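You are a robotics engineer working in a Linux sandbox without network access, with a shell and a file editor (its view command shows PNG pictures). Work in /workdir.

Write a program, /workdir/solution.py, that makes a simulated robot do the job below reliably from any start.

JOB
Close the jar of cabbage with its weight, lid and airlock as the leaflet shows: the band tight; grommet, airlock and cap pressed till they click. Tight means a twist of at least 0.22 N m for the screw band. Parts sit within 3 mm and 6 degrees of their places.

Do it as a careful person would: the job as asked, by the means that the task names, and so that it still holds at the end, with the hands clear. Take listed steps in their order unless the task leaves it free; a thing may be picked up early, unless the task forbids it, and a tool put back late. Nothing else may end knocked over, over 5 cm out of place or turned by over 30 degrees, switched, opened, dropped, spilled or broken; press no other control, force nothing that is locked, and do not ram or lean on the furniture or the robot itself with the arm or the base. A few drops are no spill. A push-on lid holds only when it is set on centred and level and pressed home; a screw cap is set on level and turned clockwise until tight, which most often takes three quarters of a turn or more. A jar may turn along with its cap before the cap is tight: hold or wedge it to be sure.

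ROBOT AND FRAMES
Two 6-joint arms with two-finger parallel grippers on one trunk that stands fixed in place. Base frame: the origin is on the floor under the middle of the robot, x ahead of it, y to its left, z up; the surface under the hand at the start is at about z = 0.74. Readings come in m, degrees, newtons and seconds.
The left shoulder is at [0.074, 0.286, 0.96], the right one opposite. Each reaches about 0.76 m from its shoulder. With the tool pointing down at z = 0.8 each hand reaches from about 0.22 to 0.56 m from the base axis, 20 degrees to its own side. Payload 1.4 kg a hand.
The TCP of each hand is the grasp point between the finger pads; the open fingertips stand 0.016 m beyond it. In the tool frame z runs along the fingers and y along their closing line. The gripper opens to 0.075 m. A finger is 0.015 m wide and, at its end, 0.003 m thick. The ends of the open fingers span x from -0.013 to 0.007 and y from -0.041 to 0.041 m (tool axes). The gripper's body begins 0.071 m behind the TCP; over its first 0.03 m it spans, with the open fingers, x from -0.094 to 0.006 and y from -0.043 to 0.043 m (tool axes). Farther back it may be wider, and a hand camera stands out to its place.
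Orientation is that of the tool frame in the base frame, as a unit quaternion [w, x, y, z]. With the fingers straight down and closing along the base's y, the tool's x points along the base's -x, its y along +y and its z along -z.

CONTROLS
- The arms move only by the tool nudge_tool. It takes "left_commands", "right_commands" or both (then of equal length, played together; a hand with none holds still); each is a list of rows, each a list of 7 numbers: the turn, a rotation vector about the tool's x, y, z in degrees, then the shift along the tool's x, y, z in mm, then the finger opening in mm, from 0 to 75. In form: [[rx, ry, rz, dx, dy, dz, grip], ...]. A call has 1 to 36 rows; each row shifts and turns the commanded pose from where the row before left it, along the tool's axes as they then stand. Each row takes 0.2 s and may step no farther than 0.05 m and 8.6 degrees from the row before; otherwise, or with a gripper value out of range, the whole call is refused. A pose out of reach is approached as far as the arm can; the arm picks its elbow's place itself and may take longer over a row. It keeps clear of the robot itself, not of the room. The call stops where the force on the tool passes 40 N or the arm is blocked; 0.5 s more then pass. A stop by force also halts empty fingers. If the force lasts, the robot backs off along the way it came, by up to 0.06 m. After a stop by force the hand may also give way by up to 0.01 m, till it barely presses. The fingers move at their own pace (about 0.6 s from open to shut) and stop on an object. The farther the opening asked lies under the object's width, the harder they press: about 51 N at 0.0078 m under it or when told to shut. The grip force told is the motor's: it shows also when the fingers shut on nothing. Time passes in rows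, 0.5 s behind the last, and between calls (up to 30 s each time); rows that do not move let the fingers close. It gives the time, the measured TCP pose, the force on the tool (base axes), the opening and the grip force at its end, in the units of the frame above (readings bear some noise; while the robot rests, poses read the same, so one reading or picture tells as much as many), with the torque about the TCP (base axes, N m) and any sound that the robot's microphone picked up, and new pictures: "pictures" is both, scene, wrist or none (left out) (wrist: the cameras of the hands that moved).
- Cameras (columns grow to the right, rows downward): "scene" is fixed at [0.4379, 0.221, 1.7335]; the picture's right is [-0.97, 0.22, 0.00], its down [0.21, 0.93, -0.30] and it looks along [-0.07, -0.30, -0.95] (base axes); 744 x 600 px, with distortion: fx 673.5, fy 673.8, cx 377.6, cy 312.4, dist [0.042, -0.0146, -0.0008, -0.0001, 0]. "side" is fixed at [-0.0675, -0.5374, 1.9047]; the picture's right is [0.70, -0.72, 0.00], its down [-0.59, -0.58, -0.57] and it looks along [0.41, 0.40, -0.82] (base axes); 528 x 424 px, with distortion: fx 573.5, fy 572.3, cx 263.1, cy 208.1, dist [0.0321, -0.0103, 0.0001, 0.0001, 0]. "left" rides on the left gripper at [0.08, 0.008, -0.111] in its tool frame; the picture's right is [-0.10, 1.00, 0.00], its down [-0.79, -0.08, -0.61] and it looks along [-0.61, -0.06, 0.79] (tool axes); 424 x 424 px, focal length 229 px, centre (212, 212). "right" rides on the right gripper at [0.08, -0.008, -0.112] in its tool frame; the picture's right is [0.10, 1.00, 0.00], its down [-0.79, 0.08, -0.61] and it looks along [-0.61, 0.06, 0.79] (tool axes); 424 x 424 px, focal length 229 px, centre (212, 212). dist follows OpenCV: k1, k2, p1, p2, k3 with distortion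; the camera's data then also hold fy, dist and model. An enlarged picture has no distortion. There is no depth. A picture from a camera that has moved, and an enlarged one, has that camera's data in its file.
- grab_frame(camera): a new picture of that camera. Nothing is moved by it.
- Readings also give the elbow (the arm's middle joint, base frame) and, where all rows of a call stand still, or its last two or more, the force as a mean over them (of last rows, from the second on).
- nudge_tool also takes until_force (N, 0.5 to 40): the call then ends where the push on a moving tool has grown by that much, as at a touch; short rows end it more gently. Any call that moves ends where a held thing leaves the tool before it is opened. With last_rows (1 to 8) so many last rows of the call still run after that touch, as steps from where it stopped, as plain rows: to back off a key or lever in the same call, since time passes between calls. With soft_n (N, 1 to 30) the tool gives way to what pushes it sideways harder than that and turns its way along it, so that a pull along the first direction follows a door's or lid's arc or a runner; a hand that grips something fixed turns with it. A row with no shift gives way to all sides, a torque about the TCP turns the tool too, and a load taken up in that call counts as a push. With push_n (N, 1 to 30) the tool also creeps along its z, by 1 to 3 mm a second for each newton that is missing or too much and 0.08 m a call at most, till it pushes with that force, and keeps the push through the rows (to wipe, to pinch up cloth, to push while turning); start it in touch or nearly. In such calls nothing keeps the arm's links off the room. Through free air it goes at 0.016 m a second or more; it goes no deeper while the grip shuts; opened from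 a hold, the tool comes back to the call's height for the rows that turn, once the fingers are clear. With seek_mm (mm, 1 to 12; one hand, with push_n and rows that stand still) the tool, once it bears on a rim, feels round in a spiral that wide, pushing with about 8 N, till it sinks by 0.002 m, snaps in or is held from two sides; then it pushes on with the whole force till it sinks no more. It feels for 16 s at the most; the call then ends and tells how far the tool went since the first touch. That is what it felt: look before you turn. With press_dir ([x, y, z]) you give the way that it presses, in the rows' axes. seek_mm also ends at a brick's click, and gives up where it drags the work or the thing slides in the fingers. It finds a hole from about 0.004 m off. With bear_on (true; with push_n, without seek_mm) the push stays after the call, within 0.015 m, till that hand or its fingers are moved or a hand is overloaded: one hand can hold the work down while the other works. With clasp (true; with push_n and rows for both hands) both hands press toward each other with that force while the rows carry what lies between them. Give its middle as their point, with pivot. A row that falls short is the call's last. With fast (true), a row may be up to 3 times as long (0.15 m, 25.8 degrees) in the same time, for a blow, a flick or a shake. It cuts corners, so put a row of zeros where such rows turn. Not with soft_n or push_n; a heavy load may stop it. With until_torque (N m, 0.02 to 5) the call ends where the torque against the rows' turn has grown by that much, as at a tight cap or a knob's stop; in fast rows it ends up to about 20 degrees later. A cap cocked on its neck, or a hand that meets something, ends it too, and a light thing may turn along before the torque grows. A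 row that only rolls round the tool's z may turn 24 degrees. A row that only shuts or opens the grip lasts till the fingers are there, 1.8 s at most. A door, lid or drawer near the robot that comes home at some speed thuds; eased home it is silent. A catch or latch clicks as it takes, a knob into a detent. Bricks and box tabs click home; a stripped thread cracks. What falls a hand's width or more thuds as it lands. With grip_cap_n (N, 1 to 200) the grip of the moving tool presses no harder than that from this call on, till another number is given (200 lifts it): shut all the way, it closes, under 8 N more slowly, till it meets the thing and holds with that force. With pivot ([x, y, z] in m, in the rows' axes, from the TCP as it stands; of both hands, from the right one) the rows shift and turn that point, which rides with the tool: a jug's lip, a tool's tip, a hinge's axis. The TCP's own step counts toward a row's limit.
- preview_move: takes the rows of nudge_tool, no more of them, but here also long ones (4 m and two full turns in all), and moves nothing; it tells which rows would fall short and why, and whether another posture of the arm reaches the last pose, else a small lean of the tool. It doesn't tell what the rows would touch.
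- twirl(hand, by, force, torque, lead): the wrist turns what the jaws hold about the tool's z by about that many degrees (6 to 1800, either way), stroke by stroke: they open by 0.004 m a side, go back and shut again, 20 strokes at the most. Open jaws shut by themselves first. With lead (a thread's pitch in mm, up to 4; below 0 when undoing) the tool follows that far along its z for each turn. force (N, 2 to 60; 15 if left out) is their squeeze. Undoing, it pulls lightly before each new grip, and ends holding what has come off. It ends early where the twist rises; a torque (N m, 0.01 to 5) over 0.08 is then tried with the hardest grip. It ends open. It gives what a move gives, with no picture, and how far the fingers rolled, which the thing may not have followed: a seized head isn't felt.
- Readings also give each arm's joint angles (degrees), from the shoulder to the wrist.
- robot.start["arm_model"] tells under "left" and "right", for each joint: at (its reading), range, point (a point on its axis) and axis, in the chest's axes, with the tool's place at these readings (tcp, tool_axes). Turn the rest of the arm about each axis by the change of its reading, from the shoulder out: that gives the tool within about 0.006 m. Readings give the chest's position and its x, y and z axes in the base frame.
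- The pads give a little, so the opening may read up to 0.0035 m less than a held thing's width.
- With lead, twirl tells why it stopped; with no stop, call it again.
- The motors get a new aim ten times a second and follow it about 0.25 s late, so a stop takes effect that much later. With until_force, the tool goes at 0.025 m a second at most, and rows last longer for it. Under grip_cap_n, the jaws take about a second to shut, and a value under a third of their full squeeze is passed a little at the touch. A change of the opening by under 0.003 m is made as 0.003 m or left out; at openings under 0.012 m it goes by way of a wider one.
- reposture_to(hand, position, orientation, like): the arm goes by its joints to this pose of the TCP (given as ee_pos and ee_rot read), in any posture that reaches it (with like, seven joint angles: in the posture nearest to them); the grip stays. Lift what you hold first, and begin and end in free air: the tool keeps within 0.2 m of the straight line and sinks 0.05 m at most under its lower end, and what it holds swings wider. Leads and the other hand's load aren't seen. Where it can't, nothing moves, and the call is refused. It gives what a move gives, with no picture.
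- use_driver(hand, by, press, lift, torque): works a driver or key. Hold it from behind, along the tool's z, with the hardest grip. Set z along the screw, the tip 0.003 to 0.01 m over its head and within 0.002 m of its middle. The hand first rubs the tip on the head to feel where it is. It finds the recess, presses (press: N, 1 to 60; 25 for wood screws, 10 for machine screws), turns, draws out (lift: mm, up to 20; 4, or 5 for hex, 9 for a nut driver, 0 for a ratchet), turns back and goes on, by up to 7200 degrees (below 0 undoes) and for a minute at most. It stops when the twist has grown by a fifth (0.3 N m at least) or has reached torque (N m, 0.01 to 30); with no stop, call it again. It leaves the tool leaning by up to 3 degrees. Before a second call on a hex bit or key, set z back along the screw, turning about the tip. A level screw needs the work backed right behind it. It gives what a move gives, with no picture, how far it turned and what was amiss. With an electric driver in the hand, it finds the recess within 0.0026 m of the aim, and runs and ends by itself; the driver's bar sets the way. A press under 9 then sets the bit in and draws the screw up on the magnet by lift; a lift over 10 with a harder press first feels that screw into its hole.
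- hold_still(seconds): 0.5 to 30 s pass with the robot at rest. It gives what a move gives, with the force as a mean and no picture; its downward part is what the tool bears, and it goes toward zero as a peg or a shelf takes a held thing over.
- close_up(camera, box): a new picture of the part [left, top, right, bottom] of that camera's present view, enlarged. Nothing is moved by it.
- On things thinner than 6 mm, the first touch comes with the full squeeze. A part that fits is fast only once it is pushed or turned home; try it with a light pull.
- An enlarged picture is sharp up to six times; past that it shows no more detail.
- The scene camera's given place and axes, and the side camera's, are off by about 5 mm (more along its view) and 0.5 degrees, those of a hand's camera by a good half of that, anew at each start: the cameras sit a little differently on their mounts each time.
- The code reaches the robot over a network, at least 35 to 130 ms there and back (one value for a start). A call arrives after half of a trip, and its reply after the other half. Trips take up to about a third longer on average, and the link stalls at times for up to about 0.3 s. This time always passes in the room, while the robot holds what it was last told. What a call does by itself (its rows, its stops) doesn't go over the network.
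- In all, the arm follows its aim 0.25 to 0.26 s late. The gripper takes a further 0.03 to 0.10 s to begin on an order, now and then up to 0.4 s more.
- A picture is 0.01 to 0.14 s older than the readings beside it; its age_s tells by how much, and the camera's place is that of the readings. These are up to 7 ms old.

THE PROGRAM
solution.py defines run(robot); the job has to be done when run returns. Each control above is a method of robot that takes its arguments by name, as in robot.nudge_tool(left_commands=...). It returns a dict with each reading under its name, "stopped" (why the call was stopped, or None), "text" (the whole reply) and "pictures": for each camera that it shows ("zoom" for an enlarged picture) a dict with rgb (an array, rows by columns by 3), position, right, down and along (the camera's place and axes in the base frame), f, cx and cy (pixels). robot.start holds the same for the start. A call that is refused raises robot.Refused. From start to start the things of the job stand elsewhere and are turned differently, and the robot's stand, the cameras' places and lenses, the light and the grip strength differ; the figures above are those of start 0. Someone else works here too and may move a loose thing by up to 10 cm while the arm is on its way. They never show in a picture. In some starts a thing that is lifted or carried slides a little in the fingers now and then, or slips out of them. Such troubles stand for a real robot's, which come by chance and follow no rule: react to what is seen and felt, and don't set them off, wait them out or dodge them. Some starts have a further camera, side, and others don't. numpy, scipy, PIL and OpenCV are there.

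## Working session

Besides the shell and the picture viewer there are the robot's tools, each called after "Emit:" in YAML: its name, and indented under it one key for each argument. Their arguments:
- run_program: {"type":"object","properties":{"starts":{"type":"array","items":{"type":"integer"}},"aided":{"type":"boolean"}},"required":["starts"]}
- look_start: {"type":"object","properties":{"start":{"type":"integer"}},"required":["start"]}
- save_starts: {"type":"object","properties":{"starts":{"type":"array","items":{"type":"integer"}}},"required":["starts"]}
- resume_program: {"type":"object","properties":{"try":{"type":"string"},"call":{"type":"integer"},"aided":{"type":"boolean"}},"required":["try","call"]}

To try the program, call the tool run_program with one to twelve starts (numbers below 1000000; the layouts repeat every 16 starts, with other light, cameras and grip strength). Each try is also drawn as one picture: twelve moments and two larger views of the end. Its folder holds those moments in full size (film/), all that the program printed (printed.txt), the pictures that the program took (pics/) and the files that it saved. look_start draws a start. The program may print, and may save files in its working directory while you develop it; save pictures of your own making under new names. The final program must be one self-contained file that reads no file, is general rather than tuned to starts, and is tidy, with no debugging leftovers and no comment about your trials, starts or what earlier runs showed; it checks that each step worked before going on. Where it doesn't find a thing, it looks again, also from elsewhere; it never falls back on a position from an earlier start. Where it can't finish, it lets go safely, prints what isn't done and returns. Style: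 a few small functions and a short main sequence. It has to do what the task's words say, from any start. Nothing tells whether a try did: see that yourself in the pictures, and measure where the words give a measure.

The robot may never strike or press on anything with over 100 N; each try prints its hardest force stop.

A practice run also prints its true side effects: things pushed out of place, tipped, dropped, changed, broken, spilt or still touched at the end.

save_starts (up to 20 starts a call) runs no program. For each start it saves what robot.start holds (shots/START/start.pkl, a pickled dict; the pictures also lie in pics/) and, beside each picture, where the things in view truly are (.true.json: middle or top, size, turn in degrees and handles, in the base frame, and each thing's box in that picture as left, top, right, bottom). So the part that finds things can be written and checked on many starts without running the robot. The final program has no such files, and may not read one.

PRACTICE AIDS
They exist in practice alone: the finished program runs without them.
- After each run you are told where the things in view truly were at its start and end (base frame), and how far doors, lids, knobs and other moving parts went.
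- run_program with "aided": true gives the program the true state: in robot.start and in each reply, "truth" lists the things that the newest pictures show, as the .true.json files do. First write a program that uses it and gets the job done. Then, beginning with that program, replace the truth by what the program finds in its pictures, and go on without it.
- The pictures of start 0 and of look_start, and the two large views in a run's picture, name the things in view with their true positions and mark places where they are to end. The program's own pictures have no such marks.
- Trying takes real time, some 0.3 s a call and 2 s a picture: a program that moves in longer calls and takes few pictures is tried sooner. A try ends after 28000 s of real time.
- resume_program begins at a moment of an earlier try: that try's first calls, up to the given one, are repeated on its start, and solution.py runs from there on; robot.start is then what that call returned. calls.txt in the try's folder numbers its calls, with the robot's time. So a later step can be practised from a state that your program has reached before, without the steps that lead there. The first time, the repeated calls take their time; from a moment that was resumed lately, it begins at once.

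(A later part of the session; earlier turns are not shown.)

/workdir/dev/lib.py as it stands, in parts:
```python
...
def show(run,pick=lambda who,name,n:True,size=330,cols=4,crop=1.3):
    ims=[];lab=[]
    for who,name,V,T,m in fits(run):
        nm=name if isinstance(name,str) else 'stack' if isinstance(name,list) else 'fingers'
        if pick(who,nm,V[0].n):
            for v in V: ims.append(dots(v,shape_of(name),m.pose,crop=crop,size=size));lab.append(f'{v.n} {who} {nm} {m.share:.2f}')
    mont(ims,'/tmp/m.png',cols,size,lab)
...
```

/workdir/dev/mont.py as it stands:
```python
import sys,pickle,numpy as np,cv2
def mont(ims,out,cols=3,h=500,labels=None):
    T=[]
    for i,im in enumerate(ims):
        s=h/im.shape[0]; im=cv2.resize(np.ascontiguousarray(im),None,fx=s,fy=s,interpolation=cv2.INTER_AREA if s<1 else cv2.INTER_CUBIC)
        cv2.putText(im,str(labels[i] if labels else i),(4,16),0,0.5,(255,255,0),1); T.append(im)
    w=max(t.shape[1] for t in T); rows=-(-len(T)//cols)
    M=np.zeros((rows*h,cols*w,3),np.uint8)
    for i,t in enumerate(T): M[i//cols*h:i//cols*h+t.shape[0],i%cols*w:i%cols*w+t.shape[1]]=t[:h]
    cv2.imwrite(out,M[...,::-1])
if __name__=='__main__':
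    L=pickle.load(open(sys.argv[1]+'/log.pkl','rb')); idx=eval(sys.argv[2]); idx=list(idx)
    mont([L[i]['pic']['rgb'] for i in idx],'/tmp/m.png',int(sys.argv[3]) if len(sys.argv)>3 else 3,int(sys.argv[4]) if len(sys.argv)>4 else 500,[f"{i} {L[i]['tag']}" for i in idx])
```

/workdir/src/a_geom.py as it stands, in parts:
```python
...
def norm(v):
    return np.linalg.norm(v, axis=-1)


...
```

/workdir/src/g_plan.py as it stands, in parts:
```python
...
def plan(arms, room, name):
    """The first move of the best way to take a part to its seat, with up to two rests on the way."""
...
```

```bash
cd /workdir; sed -n '/===== body/,/===== bell/p' runs/032_start64/out.txt | cut -c1-175; sed -n '/===== cap/,$p' runs/032_start64/out.txt | head -24 | cut -c1-175
```

```text
===== body 648 cpu 136
  [653] jar 0.74 [-0.02 -0.06] [0.415, -0.049, 0.821] -134.0 0
  [658] recognise body 2 sh 0.68 ev 2.9 riv 1.3 t90 [ 0.46 -0.15]
  [658] located body [  44.3 -108.   -20.4] t90 TRUE [  44. -109.  -20.] t90
  [658] plan right lean -42 w 34.0 [ 6.4   1.36 -1.49] value 1.24 None
  [661] aim body 0.71 [  46.7 -107.1  -20.2] t90 TRUE [  44. -109.  -20.] t90
  [671] took body width 33.3 14.2
  [674] register right 0.76 [-3.63  0.03 -0.62]
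  [676] register right 0.77 [-0.05 -0.08  0.35]
  [677] register left 0.68 [ 1.87 -0.88  1.33]
  [677]   measure grommet [0.0, 0.75] moved [-0.  -0.3  0.   0.1 -0. ] at [  0.1  -0.1 169. ] t0 TRUE [  0.   0. 170.] t0
  [677]   measure body [0.2, 0.52] moved [ 4.2  3.9  7.5  4.9 -0.3] at [ -0.7   3.5 209.1] t6 TRUE [ -5.   0. 203.] t1
body: the body is not seen in the fingers
  [682] jar 0.72 [0.03 0.05] [0.415, -0.049, 0.821] -134.0 0
  [696] lowered, left 2.5 [ 1.3 -0.4  3.3 -0.5 -1.1  0.5]
  [700] jar 0.72 [-0.    0.01] [0.415, -0.049, 0.821] -134.0 0
  [705] recognise body 2 sh 0.64 ev 2.7 riv 0.7 t90 [ 0.4 -0.4]
  [705] located body [ -20.1 -354.3  -19.8] t90 TRUE [ -22. -355.  -20.] t90
  [705] plan right lean -42 w 34.0 [ 4.54  0.   -3.72] value 1.34 None
  [708] aim body 0.62 [ -19.6 -355.6  -20.7] t90 TRUE [ -22. -355.  -20.] t90
  [722] took body width 33.0 14.4
  [723] STOPPED: stopped in row 11 (right hand): the held thing left the tool; the commanded pose is now the measured one thud
body: the right arm was stopped: stopped in row 11 (right hand): the held thing left the tool; the commanded pose is now the measured one
  [727] jar 0.72 [ 0.01 -0.01] [0.415, -0.049, 0.821] -134.0 0
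  [732] recognise body 2 sh 0.38 ev -1.0 riv -1.2 t138 [ 0.37 -0.36]
  [735] recognise body 1 sh 0.75 ev 1.8 riv 0.2 t90 [ 0.56 -0.34]
  [739] recognise body 2 sh 0.62 ev 3.0 riv 0.6 t90 [ 0.56 -0.34]
  [739] located body [ 139.3 -288.2  -20. ] t90 TRUE [ 138. -289.  -20.] t90
  [739] plan right lean 90 w 34.0 [-9.    0.   -8.75] value 1.69 None
  [743] aim body 0.69 [ 139.3 -289.3  -19.2] t90 TRUE [ 138. -289.  -20.] t90
  [757] took body width 33.0 12.3
  [759] register right 0.54 [-8.79 -8.41 -0.5 ]
  [762] register right 0.44 [-18.65  -5.12   0.22]
  [763] register left 0.67 [-1.37  0.68 -1.97]
  [763]   measure grommet [0.21, 0.78] moved [0.1 0.3 0.  0.  0.1] at [  0.2   0.2 169.1] t0 TRUE [  0.   0. 170.] t0
  [763]   measure body [0.21, 0.51] moved [23.3 17.   0.1  2.1  2. ] at [ -3.2   1.  202.7] t3 TRUE [ -1.  -3. 201.] t1
body: the body is not seen in the fingers
  [769] jar 0.74 [-0.04 -0.05] [0.415, -0.049, 0.821] -134.0 0
  [785] lowered, left 2.2 [-0.8 -0.3  2.7  0.1 -0.2  0.3]
  [789] jar 0.74 [ 0. -0.] [0.415, -0.049, 0.821] -134.0 0
  [794] recognise body 2 sh 0.62 ev 2.9 riv 0.2 t90 [ 0.4 -0.4]
  [794] located body [ -22.3 -353.4  -19.8] t90 TRUE [ -24. -354.  -20.] t90
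  [794] plan right lean 72 w 34.0 [-2.88  0.   -7.66] value 1.97 None
  [797] aim body 0.73 [ -21.  -353.7  -18.7] t90 TRUE [ -24. -354.  -20.] t90
  [808] took body width 33.0 13.8
  [811] register right 0.72 [-1.43 -1.18 -0.86]
  [814] register right 0.72 [ 0.34 -0.02 -0.08]
  [815] register left 0.72 [0.63 0.28 0.5 ]
  [815]   measure grommet [0.93, 0.81] moved [ 0.1 -0.1 -0.1  0.2 -0. ] at [  0.3   0.1 169. ] t0 TRUE [  0.   0. 170.] t0
  [815]   measure body [0.69, 0.63] moved [ 1.2  1.2 -2.  -0.7  0.5] at [  0.2  -1.  195.2] t1 TRUE [  0.  -1. 195.] t1
  [824] register right 0.72 [ 0.07  0.15 -0.22]
  [825] register left 0.73 [ 0.01 -0.08 -0.  ]
  [825]   measure grommet [0.97, 0.73] moved [-0.   0.1  0.   0.   0.1] at [  0.3   0.1 169. ] t0 TRUE [  0.   0. 170.] t0
  [825]   measure body [0.68, 0.57] moved [-0.2 -0.3 -0.2  0.2 -0.1] at [  0.9  -0.1 191.5] t0 TRUE [  1.   0. 191.] t0
  [837] lowered, left -0.4 [-0.2  0.7  0.8 -0.2  0.   0. ]
  [840] register left 0.7 [-0.82  0.38  0.09]
  [841] register right 0.69 [-1.28  1.68  0.54]
  [841]   measure body [0.63, 0.66] moved [ 0.   0.  -0.2  0.6  0.3] at [  0.3   0.1 173.8] t1 TRUE [  0.   0. 174.] t0
  [841]   measure body [0.63, 0.66] moved [ 0.   0.  -0.2  0.6  0.3] at [  0.3   0.1 173.8] t1 TRUE [  0.   0. 174.] t0
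  [841] INSPECT body [0.  4.8 0.7] TRUE [  0.   0. 174.] t0
  [841] pressing right lean 18 most 35
  [850] register right 0.73 [-1.19 -0.32  0.15]
  [859] register right 0.74 [ 0.68 -0.31 -0.62]
  [864] register right 0.73 [ 0.72 -1.02  0.14]
  [881]  snap
===== bell 883 cpu 195
===== cap 936 cpu 206
  [942] jar 0.61 [0.   0.02] [0.415, -0.049, 0.821] -134.0 0
  [947] recognise cap 2 sh 0.86 ev 2.3 riv 1.5 t50 [ 0.36 -0.28]
  [950] recognise cap 3 sh 0.86 ev 3.6 riv 1.8 t50 [ 0.36 -0.28]
  [950] located cap [ -63.5 -237.9   12.9] t50 TRUE [ -65. -238.   13.] t50
  [950] plan right lean -30 w 41.0 [0.27 0.   9.16] value 1.35 None
  [953] aim cap 0.75 [ -61.7 -238.1   12.8] t50 TRUE [ -65. -238.   13.] t50
  [967] took cap width 39.9 12.4
  [969] register right 0.52 [-10.95  -1.4   -8.51]
cap: the jar is not seen where it was
  [976] jar 0.61 [-0.01  0.  ] [0.415, -0.049, 0.821] -134.0 0
cap: there is no place to set the cap down
  [980] jar 0.61 [ 0.01 -0.  ] [0.415, -0.049, 0.821] -134.0 0
cap: there is no place to set the cap down
  [986] jar 0.61 [-0.    0.01] [0.415, -0.049, 0.821] -134.0 0
cap: there is no place to set the cap down
  [990] jar 0.61 [ 0. -0.] [0.415, -0.049, 0.821] -134.0 0
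cap: there is no place to set the cap down
  [994] jar 0.61 [-0.   -0.01] [0.415, -0.049, 0.821] -134.0 0
cap: there is no place to set the cap down
  [998] jar 0.61 [0. 0.] [0.415, -0.049, 0.821] -134.0 0
cap: there is no place to set the cap down
  [1002] jar 0.61 [-0. -0.] [0.415, -0.049, 0.821] -134.0 0
cap: there is no place to set the cap down
```

```bash
cd /workdir; cat > /tmp/a.py <<'E'
exec(open('/workdir/dev/lib.py').read())
show('032_start64',lambda who,nm,n:(674<=n<=677 or 759<=n<=763 or 969<=n<=972) and (who=='register' or nm=='body'),size=380,cols=4,crop=1.9)
E
python3 /tmp/a.py
```

```text
(no output)
```

View /tmp/m.png

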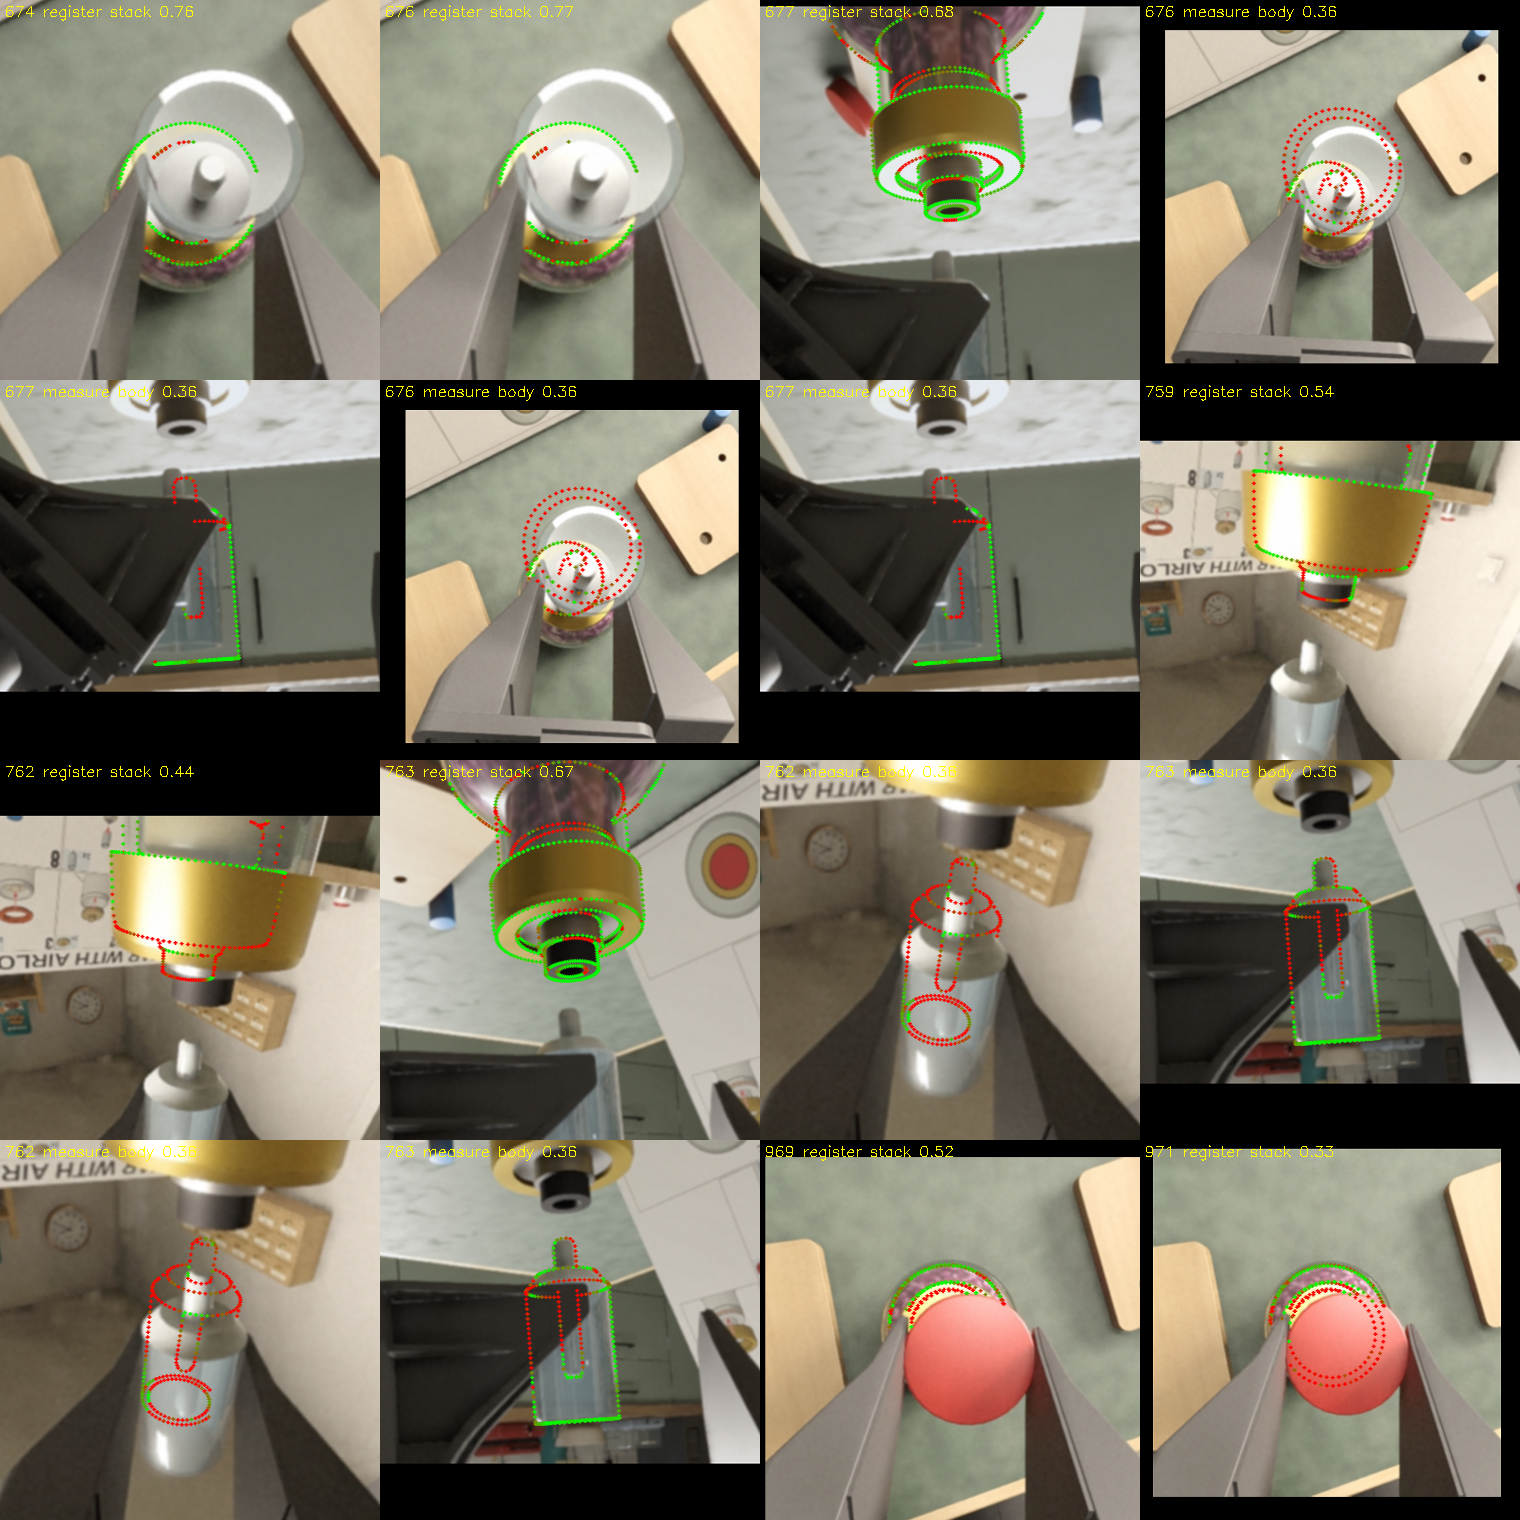

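```bash
cd /workdir; cat > /tmp/a.py <<'E'
import re,glob,numpy as np
from collections import defaultdict
D=defaultdict(list)
for f in sorted(glob.glob('/workdir/runs/03[12]_start*/out.txt')):
    L=open(f).read().split('\n');s=f.split('start')[1][:2]
    for i,l in enumerate(L):
        m=re.search(r'plan (\w+) lean (-?\d+) w ([\d.]+).*value (\S+) (.*)',l)
        if m: plan=m
        m=re.search(r'took (\w+)',l)
        if m and plan.group(5)=='None':
            R=[re.search(r'register (\w+) (\S+) \[(.*)\]',x) for x in L[i+1:i+4]]
            if all(R):
                n=lambda r:np.linalg.norm([float(v) for v in r.group(3).split()])
                D[m.group(1)].append((int(plan.group(2)),f"{s}:{plan.group(2)}° {R[0].group(2)}/{n(R[0]):.0f}/{n(R[1]):.0f} w{R[2].group(2)}/{n(R[2]):.0f}"))
for k,v in D.items(): print(k,' | '.join(x for _,x in sorted(v)))
E
python3 /tmp/a.py
```

```text
weight 64:18° 0.53/4/1 w0.5/12 | 65:18° 0.62/3/0 w0.6/1 | 67:18° 0.6/3/0 w0.63/3 | 69:18° 0.6/4/1 w0.62/2 | 71:18° 0.58/3/2 w0.53/3 | 75:18° 0.6/2/0 w0.6/5 | 76:18° 0.63/2/0 w0.52/7 | 78:18° 0.62/4/0 w0.67/2 | 73:24° 0.6/2/0 w0.6/6 | 65:30° 0.46/14/3 w0.62/4 | 66:30° 0.67/3/0 w0.62/4 | 68:30° 0.65/4/0 w0.52/5 | 70:30° 0.55/5/0 w0.6/4 | 77:42° 0.63/2/6 w0.66/2 | 78:48° 0.49/7/9 w0.57/6 | 72:60° 0.63/3/0 w0.56/3
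ring 71:12° 0.61/2/0 w0.65/1 | 75:12° 0.63/3/0 w0.65/7 | 64:18° 0.61/2/0 w0.59/1 | 76:18° 0.58/3/0 w0.5/2 | 67:24° 0.69/2/0 w0.62/2 | 69:24° 0.64/2/0 w0.64/2 | 73:24° 0.59/2/1 w0.6/2 | 68:30° 0.66/4/0 w0.53/3 | 70:30° 0.56/4/0 w0.43/10 | 78:30° 0.61/2/0 w0.64/3 | 65:36° 0.64/2/0 w0.64/4 | 72:36° 0.67/2/0 w0.57/2 | 66:42° 0.64/1/0 w0.62/2 | 77:48° 0.52/2/0 w0.68/2
lid 73:12° 0.7/3/0 w0.64/6 | 75:12° 0.71/2/0 w0.67/1 | 64:18° 0.7/4/0 w0.73/5 | 67:18° 0.68/3/0 w0.66/3 | 68:18° 0.65/2/0 w0.69/3 | 76:18° 0.61/3/0 w0.54/3 | 78:18° 0.72/3/0 w0.69/3 | 65:24° 0.66/4/0 w0.7/2 | 66:24° 0.68/4/0 w0.73/2 | 72:24° 0.62/2/0 w0.7/2 | 77:24° 0.65/2/0 w0.74/1 | 71:42° 0.67/3/0 w0.63/1 | 70:48° 0.65/5/0 w0.59/1
band 64:18° 0.58/2/1 w0.68/2 | 68:18° 0.61/4/0 w0.71/3 | 70:18° 0.57/5/1 w0.62/4 | 71:18° 0.67/2/0 w0.67/1 | 75:18° 0.63/4/0 w0.68/1 | 76:18° 0.57/7/0 w0.51/2 | 66:24° 0.57/3/0 w0.61/1 | 67:24° 0.66/4/0 w0.69/3 | 77:24° 0.61/2/1 w0.75/2 | 73:30° 0.68/3/0 w0.68/7 | 65:36° 0.71/3/0 w0.69/4 | 72:36° 0.64/2/1 w0.6/3 | 78:42° 0.66/3/1 w0.65/6
grommet 73:12° 0.83/2/0 w0.72/1 | 64:18° 0.79/2/0 w0.67/3 | 68:18° 0.78/4/0 w0.77/1 | 75:18° 0.81/4/0 w0.68/4 | 76:18° 0.77/4/0 w0.7/5 | 67:24° 0.73/6/0 w0.64/1 | 72:24° 0.73/6/0 w0.72/3 | 65:84° 0.56/3/10 w0.72/2 | 65:84° 0.57/5/9 w0.75/0 | 65:84° 0.58/5/9 w0.76/0 | 65:90° 0.59/3/0 w0.75/0
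body 64:-42° 0.76/4/0 w0.68/2 | 65:24° 0.77/2/0 w0.74/1 | 75:30° 0.84/3/0 w0.68/4 | 64:72° 0.72/2/0 w0.72/1 | 72:72° 0.87/4/0 w0.75/2 | 73:72° 0.8/4/1 w0.75/1 | 68:78° 0.76/5/1 w0.78/1 | 65:84° 0.82/3/0 w0.76/3 | 67:84° 0.8/2/0 w0.78/1 | 64:90° 0.54/12/19 w0.67/2 | 76:90° 0.7/2/0 w0.72/0
bell 64:24° 0.75/4/0 w0.72/1 | 67:24° 0.77/6/0 w0.78/0 | 68:24° 0.75/5/0 w0.74/2 | 73:24° 0.79/5/0 w0.73/2 | 75:24° 0.76/7/0 w0.77/6 | 76:24° 0.73/4/0 w0.75/2
cap 67:-30° 0.47/14/14 w0.81/2 | 67:24° 0.76/5/0 w0.74/2 | 76:24° 0.72/6/0 w0.74/2 | 73:30° 0.81/5/0 w0.71/1 | 75:30° 0.77/7/0 w0.76/7 | 68:66° 0.76/6/0 w0.72/6
```

```bash
cd /workdir; sed -n '/===== grommet/,$p' runs/032_start65/out.txt | grep -v "recognise\| jar 0" | head -90 | cut -c1-165; cat > /tmp/a.py <<'E'
exec(open('/workdir/dev/lib.py').read())
show('032_start65',lambda who,nm,n:(502<=n<=590) and (who=='register' or who=='measure' and nm=='grommet'),size=330,cols=4,crop=1.9)
E
python3 /tmp/a.py
```

```text
===== grommet 502 cpu 76
  [512] located grommet [-116.7 -130.5    2.2] t89 TRUE [-116. -130.    2.] t90
  [512] plan right lean -90 w 21.0 [12.    0.    6.25] value 0.63 (array([0.36, 0.14, 0.75]), array([ 0.71, -0.71,  0.  ]))
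  [515] aim grommet 0.67 [-118.1 -130.6    2. ] t90 TRUE [-116. -130.    2.] t90
  [523] took grommet width 15.8 6.6
  [533] lowered, left 0.3 [-0.2 -1.1  0.6  0.1 -0.   0.3]
  [545] located grommet [-136.4  189.5    2.1] t90 TRUE [-135.  189.    2.] t90
  [545] plan left lean 84 w 21.0 [-7.78  8.64  8.49] value 1.5 None
  [548] aim grommet 0.77 [-137.2  189.4    2. ] t90 TRUE [-135.  189.    2.] t90
  [559] took grommet width 15.6 5.4
  [561] register left 0.56 [-2.2  -0.42 -2.46]
  [563] register left 0.42 [-9.25  4.49 -0.61]
  [564] register right 0.72 [-1.06 -0.39 -1.05]
  [564]   measure lid [0.15, 0.85] moved [-0.4  0.3  0.1 -0.1 -0. ] at [ -0.2   0.2 161.4] t0 TRUE [  0.   0. 161.] t0
  [564]   measure grommet [0.24, 0.4] moved [ 7.2 -4.6  4.3  6.8 -3. ] at [ -4.9  -1.5 199.1] t8 TRUE [ -4.  -1. 196.] t0
grommet: the grommet is not seen in the fingers
  [586] lowered, left 0.1 [-1.2 -0.4  0.6 -0.   0.3 -0.1]
  [595] located grommet [-133.1  191.8    2.3] t90 TRUE [-131.  191.    2.] t90
  [595] plan left lean 84 w 21.0 [-8.64  0.    8.17] value 1.59 None
  [598] aim grommet 0.82 [-133.5  192.     2.1] t91 TRUE [-131.  191.    2.] t90
  [609] took grommet width 15.4 5.5
  [611] register left 0.57 [-4.43  1.46 -1.75]
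  [613] register left 0.48 [-8.39  3.49 -0.15]
  [614] register right 0.75 [-0.   -0.37  0.13]
  [614]   measure lid [0.15, 0.85] moved [-0.2 -0.   0.1 -0.   0. ] at [ -0.4   0.2 161.5] t0 TRUE [  0.   0. 161.] t0
  [614]   measure grommet [0.44, 0.35] moved [ 6.1 -7.5  3.3  6.2 -0.2] at [ -5.7  -6.2 199.5] t6 TRUE [ -3.  -4. 196.] t0
grommet: the grommet is not seen in the fingers
  [636] lowered, left 1.2 [-1.   0.5  2.   0.2  0.6 -0.1]
  [645] located grommet [-135.9  192.2    2.2] t90 TRUE [-134.  191.    2.] t90
  [645] plan left lean 84 w 21.0 [-8.64  0.    8.17] value 1.57 None
  [648] aim grommet 0.81 [-136.1  192.3    2.1] t91 TRUE [-134.  191.    2.] t90
  [663] took grommet width 16.1 5.1
  [665] register left 0.58 [-4.26  2.4  -1.22]
  [667] register left 0.47 [-8.76  3.46 -0.05]
  [668] register right 0.76 [ 0.04  0.23 -0.01]
  [668]   measure lid [0.17, 0.87] moved [ 0.1  0.2 -0.  -0.  -0.1] at [ -0.3   0.3 161.4] t0 TRUE [  0.   0. 161.] t0
  [668]   measure grommet [0.23, 0.59] moved [ 7.3 -4.9  1.5  0.9 -0.6] at [ -7.2  -1.6 198.5] t1 TRUE [ -7.  -1. 198.] t0
grommet: the grommet is not seen in the fingers
  [693] lowered, left 0.5 [ 0.3  0.4  1.  -0.   0.1  0.1]
  [702] located grommet [-134.   191.6    2.1] t90 TRUE [-132.  191.    2.] t90
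  [702] plan left lean 90 w 21.0 [-9.    0.    7.25] value 1.56 None
  [705] aim grommet 0.89 [-133.4  191.4    1.8] t90 TRUE [-132.  191.    2.] t90
  [722] took grommet width 15.8 5.7
  [724] register left 0.59 [-2.28  1.25 -1.84]
  [726] register left 0.57 [-0.02  0.01 -0.06]
  [727] register right 0.75 [-0.47 -0.13 -0.09]
  [727]   measure lid [0.0, 0.87] moved [ 0.  0. -0. -0. -0.] at [ -0.3   0.4 161.4] t0 TRUE [  0.   0. 161.] t0
  [727]   measure grommet [0.46, 0.85] moved [ 0.1 -0.1  0.2 -1.3  0.3] at [ -3.   -3.6 195.8] t2 TRUE [ -4.  -5. 196.] t0
  [734] register left 0.6 [ 0.61 -0.94  0.38]
  [735] register right 0.73 [ 0.04  0.04 -0.04]
  [735]   measure lid [0.0, 0.77] moved [ 0.   0.1 -0.   0.  -0.1] at [ -0.3   0.4 161.4] t0 TRUE [  0.   0. 161.] t0
  [735]   measure grommet [0.75, 0.95] moved [-0.8  0.4 -0.5 -0.2  0.1] at [  0.9  -0.8 182.9] t0 TRUE [  0.  -2. 182.] t2
  [737] register left 0.59 [-0.05 -0.33 -0.21]
  [738] register right 0.73 [-0.11 -0.11  0.03]
  [738]   measure lid [0.0, 0.82] moved [ 0.  0. -0. -0. -0.] at [ -0.2   0.5 161.4] t0 TRUE [  0.   0. 161.] t0
  [738]   measure grommet [0.81, 0.94] moved [-0.   0.1 -0.1  0.3 -0. ] at [  0.6  -0.4 182. ] t0 TRUE [  0.  -1. 182.] t2
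  [749] register left 0.6 [ 1.26  1.95 -0.77]
  [750] register right 0.74 [0.16 0.16 0.26]
  [750]   measure lid [0.0, 0.84] moved [ 0.  0. -0.  0. -0.] at [ -0.2   0.5 161.4] t0 TRUE [  0.   0. 161.] t0
  [750]   measure grommet [0.72, 0.95] moved [ 0.  -0.   0.1 -0.2  0.1] at [  1.9   2.2 181.5] t0 TRUE [  1.   1. 182.] t2
  [752] register left 0.6 [0.24 0.12 0.21]
  [753] register right 0.73 [-0.01  0.1  -0.01]
  [753]   measure lid [0.0, 0.78] moved [ 0. -0. -0. -0.  0.] at [ -0.2   0.5 161.4] t0 TRUE [  0.   0. 161.] t0
  [753]   measure grommet [0.7, 0.95] moved [ 0.  -0.1  0.   0.2  0.1] at [  0.9   0.  182.3] t0 TRUE [  0.  -1. 182.] t2
  [760] register left 0.61 [-0.31 -0.47 -0.03]
  [761] register right 0.73 [ 0.01  0.14 -0.07]
  [761]   measure lid [0.0, 0.8] moved [-0.  0. -0.  0. -0.] at [ -0.2   0.5 161.4] t0 TRUE [  0.   0. 161.] t0
  [761]   measure grommet [0.75, 0.94] moved [ 0.  -0.   0.  -0.1 -0.6] at [  0.8  -0.4 183.4] t1 TRUE [  0.  -1. 184.] t2
  [764] register left 0.6 [-1.29 -1.29 -0.05]
  [765] register right 0.73 [-0.14 -0.18  0.07]
  [765]   measure lid [0.0, 0.85] moved [ 0. -0. -0. -0.  0.] at [ -0.2   0.5 161.3] t0 TRUE [  0.   0. 161.] t0
  [765]   measure grommet [0.73, 0.93] moved [-0.  -0.   0.   0.5 -0.4] at [ -0.7  -1.5 182.5] t1 TRUE [ -1.  -2. 182.] t2
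  [772] lowered, left -1.2 [-0.2  0.7  0.1  0.4  0.6 -0.3]
  [775] register left 0.54 [ 0.31  1.59 -0.43]
  [776] register right 0.75 [-0.42 -0.75  0.26]
  [776]   measure grommet [0.74, 0.87] moved [ 0.2  0.3 -0.3 -0.1 -0.1] at [  0.1   0.9 170.6] t0 TRUE [  0.   0. 170.] t0
  [776]   measure grommet [0.74, 0.87] moved [ 0.2  0.3 -0.3 -0.1 -0.1] at [  0.1   0.9 170.6] t0 TRUE [  0.   0. 170.] t0
  [776] INSPECT grommet [0.4 9.2 0.1] TRUE [  0.   0. 170.] t0
  [776] pressing right lean 20 most 30
  [785] register right 0.85 [-0.64  2.76  1.96]
  [797] register right 0.81 [ 1.7  -0.64 -0.22]
  [803] register right 0.8 [-0.09  0.05  0.09]
  [818]  snap
===== body 820 cpu 129
  [831] located body [  64.8 -198.9  -20. ] t90 TRUE [  66. -199.  -20.] t90
  [831] plan right lean -90 w 9.0 [ -0.42   3.98 -31.75] value 0.87 (array([ 0.32, -0.14,  0.76]), array([-0.71, -0.71,  0.  ]))
  [835] aim body 0.7 [  64.5 -198.8  -20. ] t90 TRUE [  66. -199.  -20.] t90
  [845] took body width 7.5 28.3
  [860] lowered, left 1.0 [ 0.8 -0.1  1.9  0.  -0.4 -0. ]
  [872] located body [-176.8  -90.7  -18.7] t90 TRUE [-175.  -91.  -20.] t90
```

View /tmp/m.png

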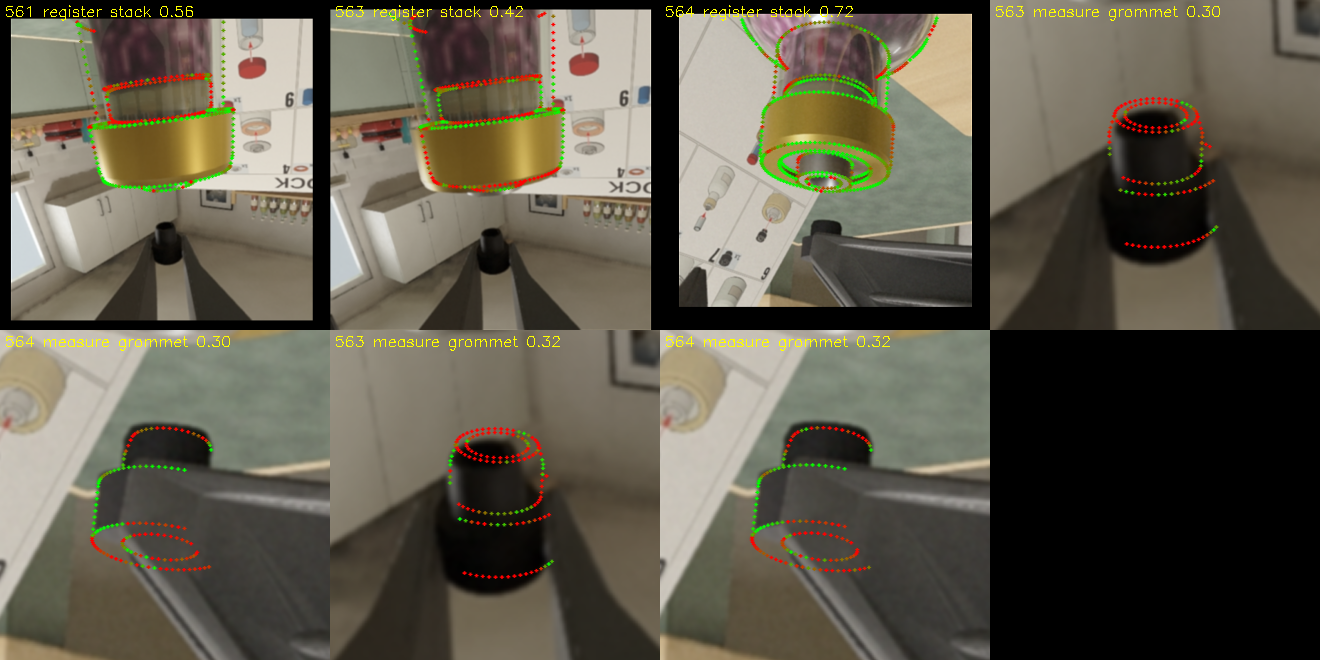

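```bash
cd /workdir; for s in 65 68 72; do echo "#### $s"; sed -n '/===== body/,/===== bell/p' runs/032_start$s/out.txt | grep -v "recognise\| jar 0\|measure grommet" | grep -B4 -A6 "INSPECT" | cut -c1-150 | head -42; done; for s in 65 68 72; do echo "#### $s"; grep press_home runs/032_start$s/bear.txt | awk '$1>640' | cut -c1-130 | awk 'NR%2==0' | head -30; done
```

```text
#### 65
  [938] register left 0.62 [-0.04  1.12 -0.99]
  [939] register right 0.73 [-0.49 -0.28  0.24]
  [939]   measure body [0.65, 0.71] moved [-0.1  0.  -0.3 -0.7 -0.1] at [  0.1   1.  173.9] t1 TRUE [  0.   0. 174.] t0
  [939]   measure body [0.65, 0.71] moved [-0.1  0.  -0.3 -0.7 -0.1] at [  0.1   1.  173.9] t1 TRUE [  0.   0. 174.] t0
  [939] INSPECT body [0.1 4.7 0.7] TRUE [  0.   0. 174.] t0
  [939] pressing right lean 28 most 25
  [949] register right 0.77 [-1.86  2.36  0.78]
  [954] register right 0.74 [0.26 0.81 0.21]
  [966] register right 0.74 [ 0.26 -0.39 -0.22]
  [981]  pop
body: the body did not click
  [997] register left 0.51 [-2.21  1.32  1.96]
  [998] register right 0.55 [ 1.36 -2.97 -1.78]
  [998]   measure body [0.7, 0.69] moved [ 2.5 -4.9  6.4  9.2  4.4] at [  2.6  -3.9 178.6] t10 TRUE [  2.  -5. 178.] t10
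  [998]   measure body [0.7, 0.69] moved [ 2.5 -4.9  6.4  9.2  4.4] at [  2.6  -3.9 178.6] t10 TRUE [  2.  -5. 178.] t10
  [998] INSPECT body [ 5.5  9.4 10.1] TRUE [  2.  -5. 178.] t10
  [998] plan right lean 24 w 34.0 [ 0.61  0.27 -7.07] value 2.59 None
  [1002] register right 0.74 [0.41 1.46 2.56]
  [1002] aim body 0.74 [  2.6  -3.9 178.6] t10 TRUE [  2.  -5. 178.] t10
  [1016] took body width 33.1 15.3
  [1018] register right 0.77 [ 0.2  -0.06 -1.5 ]
  [1021] register right 0.78 [-0.11  0.07  0.12]
#### 68
  [688] register left 0.72 [-1.02  0.54  0.57]
  [689] register right 0.63 [-0.22 -0.18 -0.14]
  [689]   measure body [0.7, 0.57] moved [ 0.1  0.  -0.3  0.   0.4] at [  0.8   0.2 173.7] t0 TRUE [  1.   0. 174.] t0
  [689]   measure body [0.7, 0.57] moved [ 0.1  0.  -0.3  0.   0.4] at [  0.8   0.2 173.7] t0 TRUE [  1.   0. 174.] t0
  [689] INSPECT body [0.1 4.7 0.4] TRUE [  1.   0. 174.] t0
  [689] pressing right lean 20 most 33
  [705] register right 0.72 [ 1.46  1.99 -1.5 ]
  [717] register right 0.72 [-0.75 -0.79  1.3 ]
  [729] register right 0.74 [-0.41  0.92  0.56]
  [751] STOPPED: stopped in row 2 (right hand): the arm was blocked (hand on something outside); the commanded pose is now the measured one 
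body: the body did not click
--
  [764] register left 0.63 [-0.39 -1.05 -0.4 ]
  [765] register right 0.6 [-1.8  -3.16  1.15]
  [765]   measure body [0.63, 0.66] moved [ 0.1 -0.2  3.   0.5  0.6] at [  0.9  -0.  175. ] t1 TRUE [  1.   0. 175.] t0
  [765]   measure body [0.63, 0.66] moved [ 0.1 -0.2  3.   0.5  0.5] at [  0.9  -0.  175. ] t1 TRUE [  1.   0. 175.] t0
  [765] INSPECT body [0.2 6.  0.7] TRUE [  1.   0. 175.] t0
  [765] pressing right lean 20 most 33
  [781] register right 0.74 [ 2.7   2.67 -2.73]
  [793] register right 0.75 [-1.85  1.23  1.64]
  [805] register right 0.76 [ 0.79 -1.08  0.01]
body: the body did not click
  [836] register left 0.59 [-0.04  0.4   0.27]
  [837] register right 0.59 [-1.01 -2.38  0.81]
  [837]   measure body [0.7, 0.64] moved [ 0.4  0.3  2.7 -0.7  0.8] at [  1.1   0.4 174.7] t1 TRUE [  1.   0. 175.] t0
  [837]   measure body [0.7, 0.64] moved [ 0.4  0.3  2.7 -0.7  0.9] at [  1.1   0.4 174.7] t1 TRUE [  1.   0. 175.] t0
  [837] INSPECT body [0.5 5.7 1.1] TRUE [  1.   0. 175.] t0
  [837] pressing right lean 20 most 33
  [853] register right 0.72 [ 1.61  1.73 -3.  ]
  [864] register right 0.7 [-0.76  1.01  1.64]
  [876] register right 0.73 [-0.57  0.61  0.19]
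  [896]  snap, snap
===== bell 898 cpu 104
#### 72
  [951] register left 0.66 [-0.92 -0.97 -0.02]
  [952] register right 0.72 [-0.3  -0.07  0.06]
  [952]   measure body [0.64, 0.64] moved [-0.  -0.1 -0.3 -0.8 -0. ] at [  0.3   0.8 173.6] t1 TRUE [  0.   1. 174.] t0
  [952]   measure body [0.64, 0.64] moved [-0.  -0.  -0.3 -0.9 -0. ] at [  0.3   0.8 173.6] t1 TRUE [  0.   1. 174.] t0
  [952] INSPECT body [0.1 4.7 0.8] TRUE [  0.   1. 174.] t0
  [952] pressing right lean 43 most 24
  [968] register right 0.77 [-4.84  0.34 -7.15]
  [979] register right 0.75 [4.65 1.71 5.21]
  [991] register right 0.76 [1.77 3.35 1.98]
  [1011]  pop
body: the body did not click
#### 65
812 press_home 4.0 True [-0.7 -1.1 -0.8 -0.3  0.3  0.1] [1.4, 0.5, 4.4] [-0.02, 0.0, -0.02] 14.5 
814 press_home 8.0 True [-0.9 -1.1 -2.1 -0.1  0.3  0. ] [1.2, 0.6, 9.5] [-0.02, 0.02, -0.02] 14.5 
816 press_home 12.0 True [-1.  -0.8 -3.1 -0.2  0.3  0.3] [-0.7, -0.1, 10.8] [-0.05, 0.04, -0.06] 14.5 
818 press_home 16.0 True [-1.6 -0.5 -5.1 -0.3  0.4  0.3] [-1.2, -1.1, 13.4] [-0.03, 0.02, 0.01] 14.5 snap
979 press_home 4.0 True [-0.8 -1.5 -1.  -0.5  0.2 -0.3] [-0.2, 0.5, 2.5] [-0.03, -0.02, 0.01] 30.1 
981 press_home 8.0 True [ -6.9  -2.  -16.7  -1.1   3.1   0.1] [-0.4, 0.4, 3.9] [-0.03, -0.01, 0.01] 29.8 pop
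#### 68
737 press_home 4.0 True [-0.9 -1.4 -1.2 -0.2 -0.2  0. ] [-1.2, 0.0, 3.6] [-0.06, 0.02, -0.03] 30.0 
739 press_home 8.0 True [ 0.1 -1.1 -2.9 -0.4 -0.4 -0. ] [0.7, 1.0, 9.0] [-0.17, 0.04, 0.0] 30.0 
741 press_home 12.0 True [-0.2 -1.  -4.4 -0.7 -0.3  0.2] [0.5, -0.7, 11.3] [-0.21, 0.0, 0.01] 30.0 
743 press_home 16.0 True [-0.6 -3.1 -6.5 -0.7 -0.8  0.1] [0.3, 0.6, 16.2] [-0.32, 0.01, -0.05] 30.0 
745 press_home 20.0 True [-1.  -2.5 -8.1 -0.9 -0.7  0.2] [-0.1, 0.3, 21.0] [-0.36, 0.0, 0.02] 30.0 
747 press_home 24.0 True [ -2.1  -3.  -10.9  -0.9  -0.6   0.2] [-1.6, -1.3, 23.0] [-0.38, -0.02, -0.03] 30.0 
749 press_home 28.0 True [ -1.2  -3.5 -16.1  -1.1  -0.3   0.2] [-1.0, -0.1, 27.7] [-0.46, 0.04, -0.01] 30.2 
751 press_home 32.0 False [ 4.2 -1.1 -4.4 -0.1 -3.5  0.3] [0.1, 1.3, 2.4] [-0.06, -0.06, -0.02] 30.0 
819 press_home 4.0 True [-4.  -0.3 -0.7 -0.3  0.8  0.2] [-0.9, -0.1, 2.9] [0.06, 0.01, 0.01] 29.8 
821 press_home 8.0 True [-3.9  0.7 -2.6  0.3  0.9  0.4] [1.2, 2.0, 8.7] [0.08, 0.07, 0.0] 30.0 
823 press_home 12.0 True [-11.6  -2.4 -22.9  -0.6   2.3   0.3] [-0.2, 0.3, 12.7] [0.12, 0.07, 0.0] 27.4 
890 press_home 4.0 True [ 1.1  0.9 -0.6  0.3 -0.6 -0. ] [-0.6, -0.6, 3.6] [0.02, 0.01, 0.01] 28.3 
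892 press_home 8.0 True [ 0.1  0.3 -1.6  0.2  0.  -0.1] [-1.9, -1.5, 5.0] [0.02, 0.01, 0.03] 28.3 
894 press_home 12.0 True [ 2.4  1.4 -2.9  0.4 -0.4 -0.2] [2.0, 0.0, 11.9] [-0.06, 0.02, 0.01] 28.3 
896 press_home 16.0 True [-0.2  1.3 -6.2  0.2  0.2  0.1] [-1.1, -0.9, 11.7] [0.02, 0.02, -0.01] 28.3 snap, snap
1141 press_home 4.0 True [-0.1  0.7 -0.5  0.2 -0.3 -0. ] [-1.4, -1.0, 3.7] [0.01, 0.04, -0.02] 20.9 
1143 press_home 8.0 True [ 0.4 -0.4 -1.6  0.4 -0.4 -0.1] [0.2, -0.1, 9.1] [-0.01, 0.04, -0.01] 20.9 
1145 press_home 12.0 True [-0.  -0.5 -3.2  0.5 -0.5 -0.1] [-2.3, -0.6, 9.3] [-0.01, 0.03, -0.03] 20.9 
#### 72
746 press_home 4.0 True [-3.3 -1.4 -1.7 -0.5  0.8 -0. ] [-1.4, -0.7, 1.8] [0.03, 0.02, 0.02] 14.2 
748 press_home 8.0 True [-2.3 -0.8 -2.8 -0.4  0.9  0.1] [0.4, 0.5, 7.7] [0.02, 0.04, 0.03] 14.2 
750 press_home 12.0 True [-3.6 -0.7 -5.5 -0.3  0.6  0. ] [1.0, 0.4, 13.9] [-0.07, 0.13, 0.0] 14.2 
1004 press_home 2.0 True [-1.1  0.4  1.   0.2  0.1  0.2] [0.4, -0.2, 1.8] [0.0, 0.01, -0.01] 29.5 
1006 press_home 6.0 True [-0.1  2.6 -2.3  0.9  0.3  0.1] [-0.2, 0.9, 5.6] [0.06, 0.0, 0.03] 29.5 
1008 press_home 10.0 True [-0.4  3.5 -5.   1.5  0.   0.2] [-0.1, 0.7, 9.3] [0.07, -0.04, 0.0] 29.5 
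1010 press_home 14.0 True [-0.6  4.7 -8.4  1.9  0.2  0.3] [0.2, 0.3, 12.1] [0.14, -0.1, 0.03] 29.5 
```

```bash
cd /workdir; for f in runs/03[12]_start*/bear.txt; do echo -n "$(echo $f | sed 's/.*start//; s/\/.*//'): "; grep -h "snap" $f | awk '{printf "%s/w%s ", $3, $(NF-1)}'; grep -h pressing $(dirname $f)/out.txt | awk '{printf "(%s,%s)", $5,$7}'; echo; done; sed -n '/===== band/,/===== grommet/p' runs/032_start78/out.txt | grep -v "recognise\|measure\|register" | cut -c1-130 | tail -32
```

```text
73: 20.0/w14.5 18.0/w27.4 16.0/w18.9 (8,37)(18,37)(18,37)
75: 14.0/w14.4 18.0/w30.0 20.0/w19.5 (8,35)(18,35)(18,35)
64: 16.0/w13.9 20.0/w30.0 (10,35)(18,35)
65: 16.0/w14.5 (20,30)(28,25)
66: 
67: 20.0/w14.5 20.0/w29.7 (8,36)(15,36)(15,36)
68: 16.0/w14.4 16.0/wsnap, 14.0/w20.9 (13,33)(20,33)(20,33)(20,33)(20,33)
69: 
70: 
71: 
72: 14.0/w14.2 (25,29)(43,24)
76: 12.0/w14.4 18.0/w28.3 12.0/w19.4 (12,33)(20,33)(20,33)
77: 
78: 
===== band 358 cpu 59
  [365] jar 0.6 [0.2  0.31] [0.488, -0.047, 0.821] -85.0 0
  [370] located band [-145.6  290.5   10.6] t24 TRUE [-145.  290.   12.] t24
  [370] plan right lean 42 w 60.0 [-0.4  -3.77 10.95] value 2.12 None
  [375] aim band 0.89 [-145.   292.5   14.2] t24 TRUE [-145.  290.   12.] t24
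  [384] took band width 58.4 26.5
  [442] lowered, left 0.4 [-0.6  0.1  1.6 -0.1  0.3 -0.2]
  [446] INSPECT band [  0.1 155.    0.3] TRUE [  0.   0. 156.] t0
  [446] stroke right lean 30 132
  [450] aim band 0.59 [  0.1   0.1 154.9] t0 TRUE [  0.   0. 156.] t0
  [483] turned 132 False z -4.7
  [514] turned 132 False z -3.9
  [545] turned 132 False z -3.8
  [576] turned 132 False z -5.9
  [607] turned 132 False z -5.9
  [625] turned 60 False z -0.3
band: the band does not get tight
  [641] jar 0.18 [-1.72 18.68] [0.514, -0.021, 0.821] -176.0 0
  [643] jar 0.48 [24.64 27.06] [0.514, -0.021, 0.821] -176.0 0
  [644] jar 0.48 [24.68 27.05] [0.514, -0.021, 0.821] -176.0 0
  [650] INSPECT band [  0.1 150.1   0.1] TRUE [  0.   0. 150.] t0
  [650] stroke right lean 30 84
  [654] aim band 0.68 [ -0.1  -0.  150. ] t0 TRUE [  0.   0. 150.] t0
  [672] turned 36 True z -4.0
===== grommet 675 cpu 77
```

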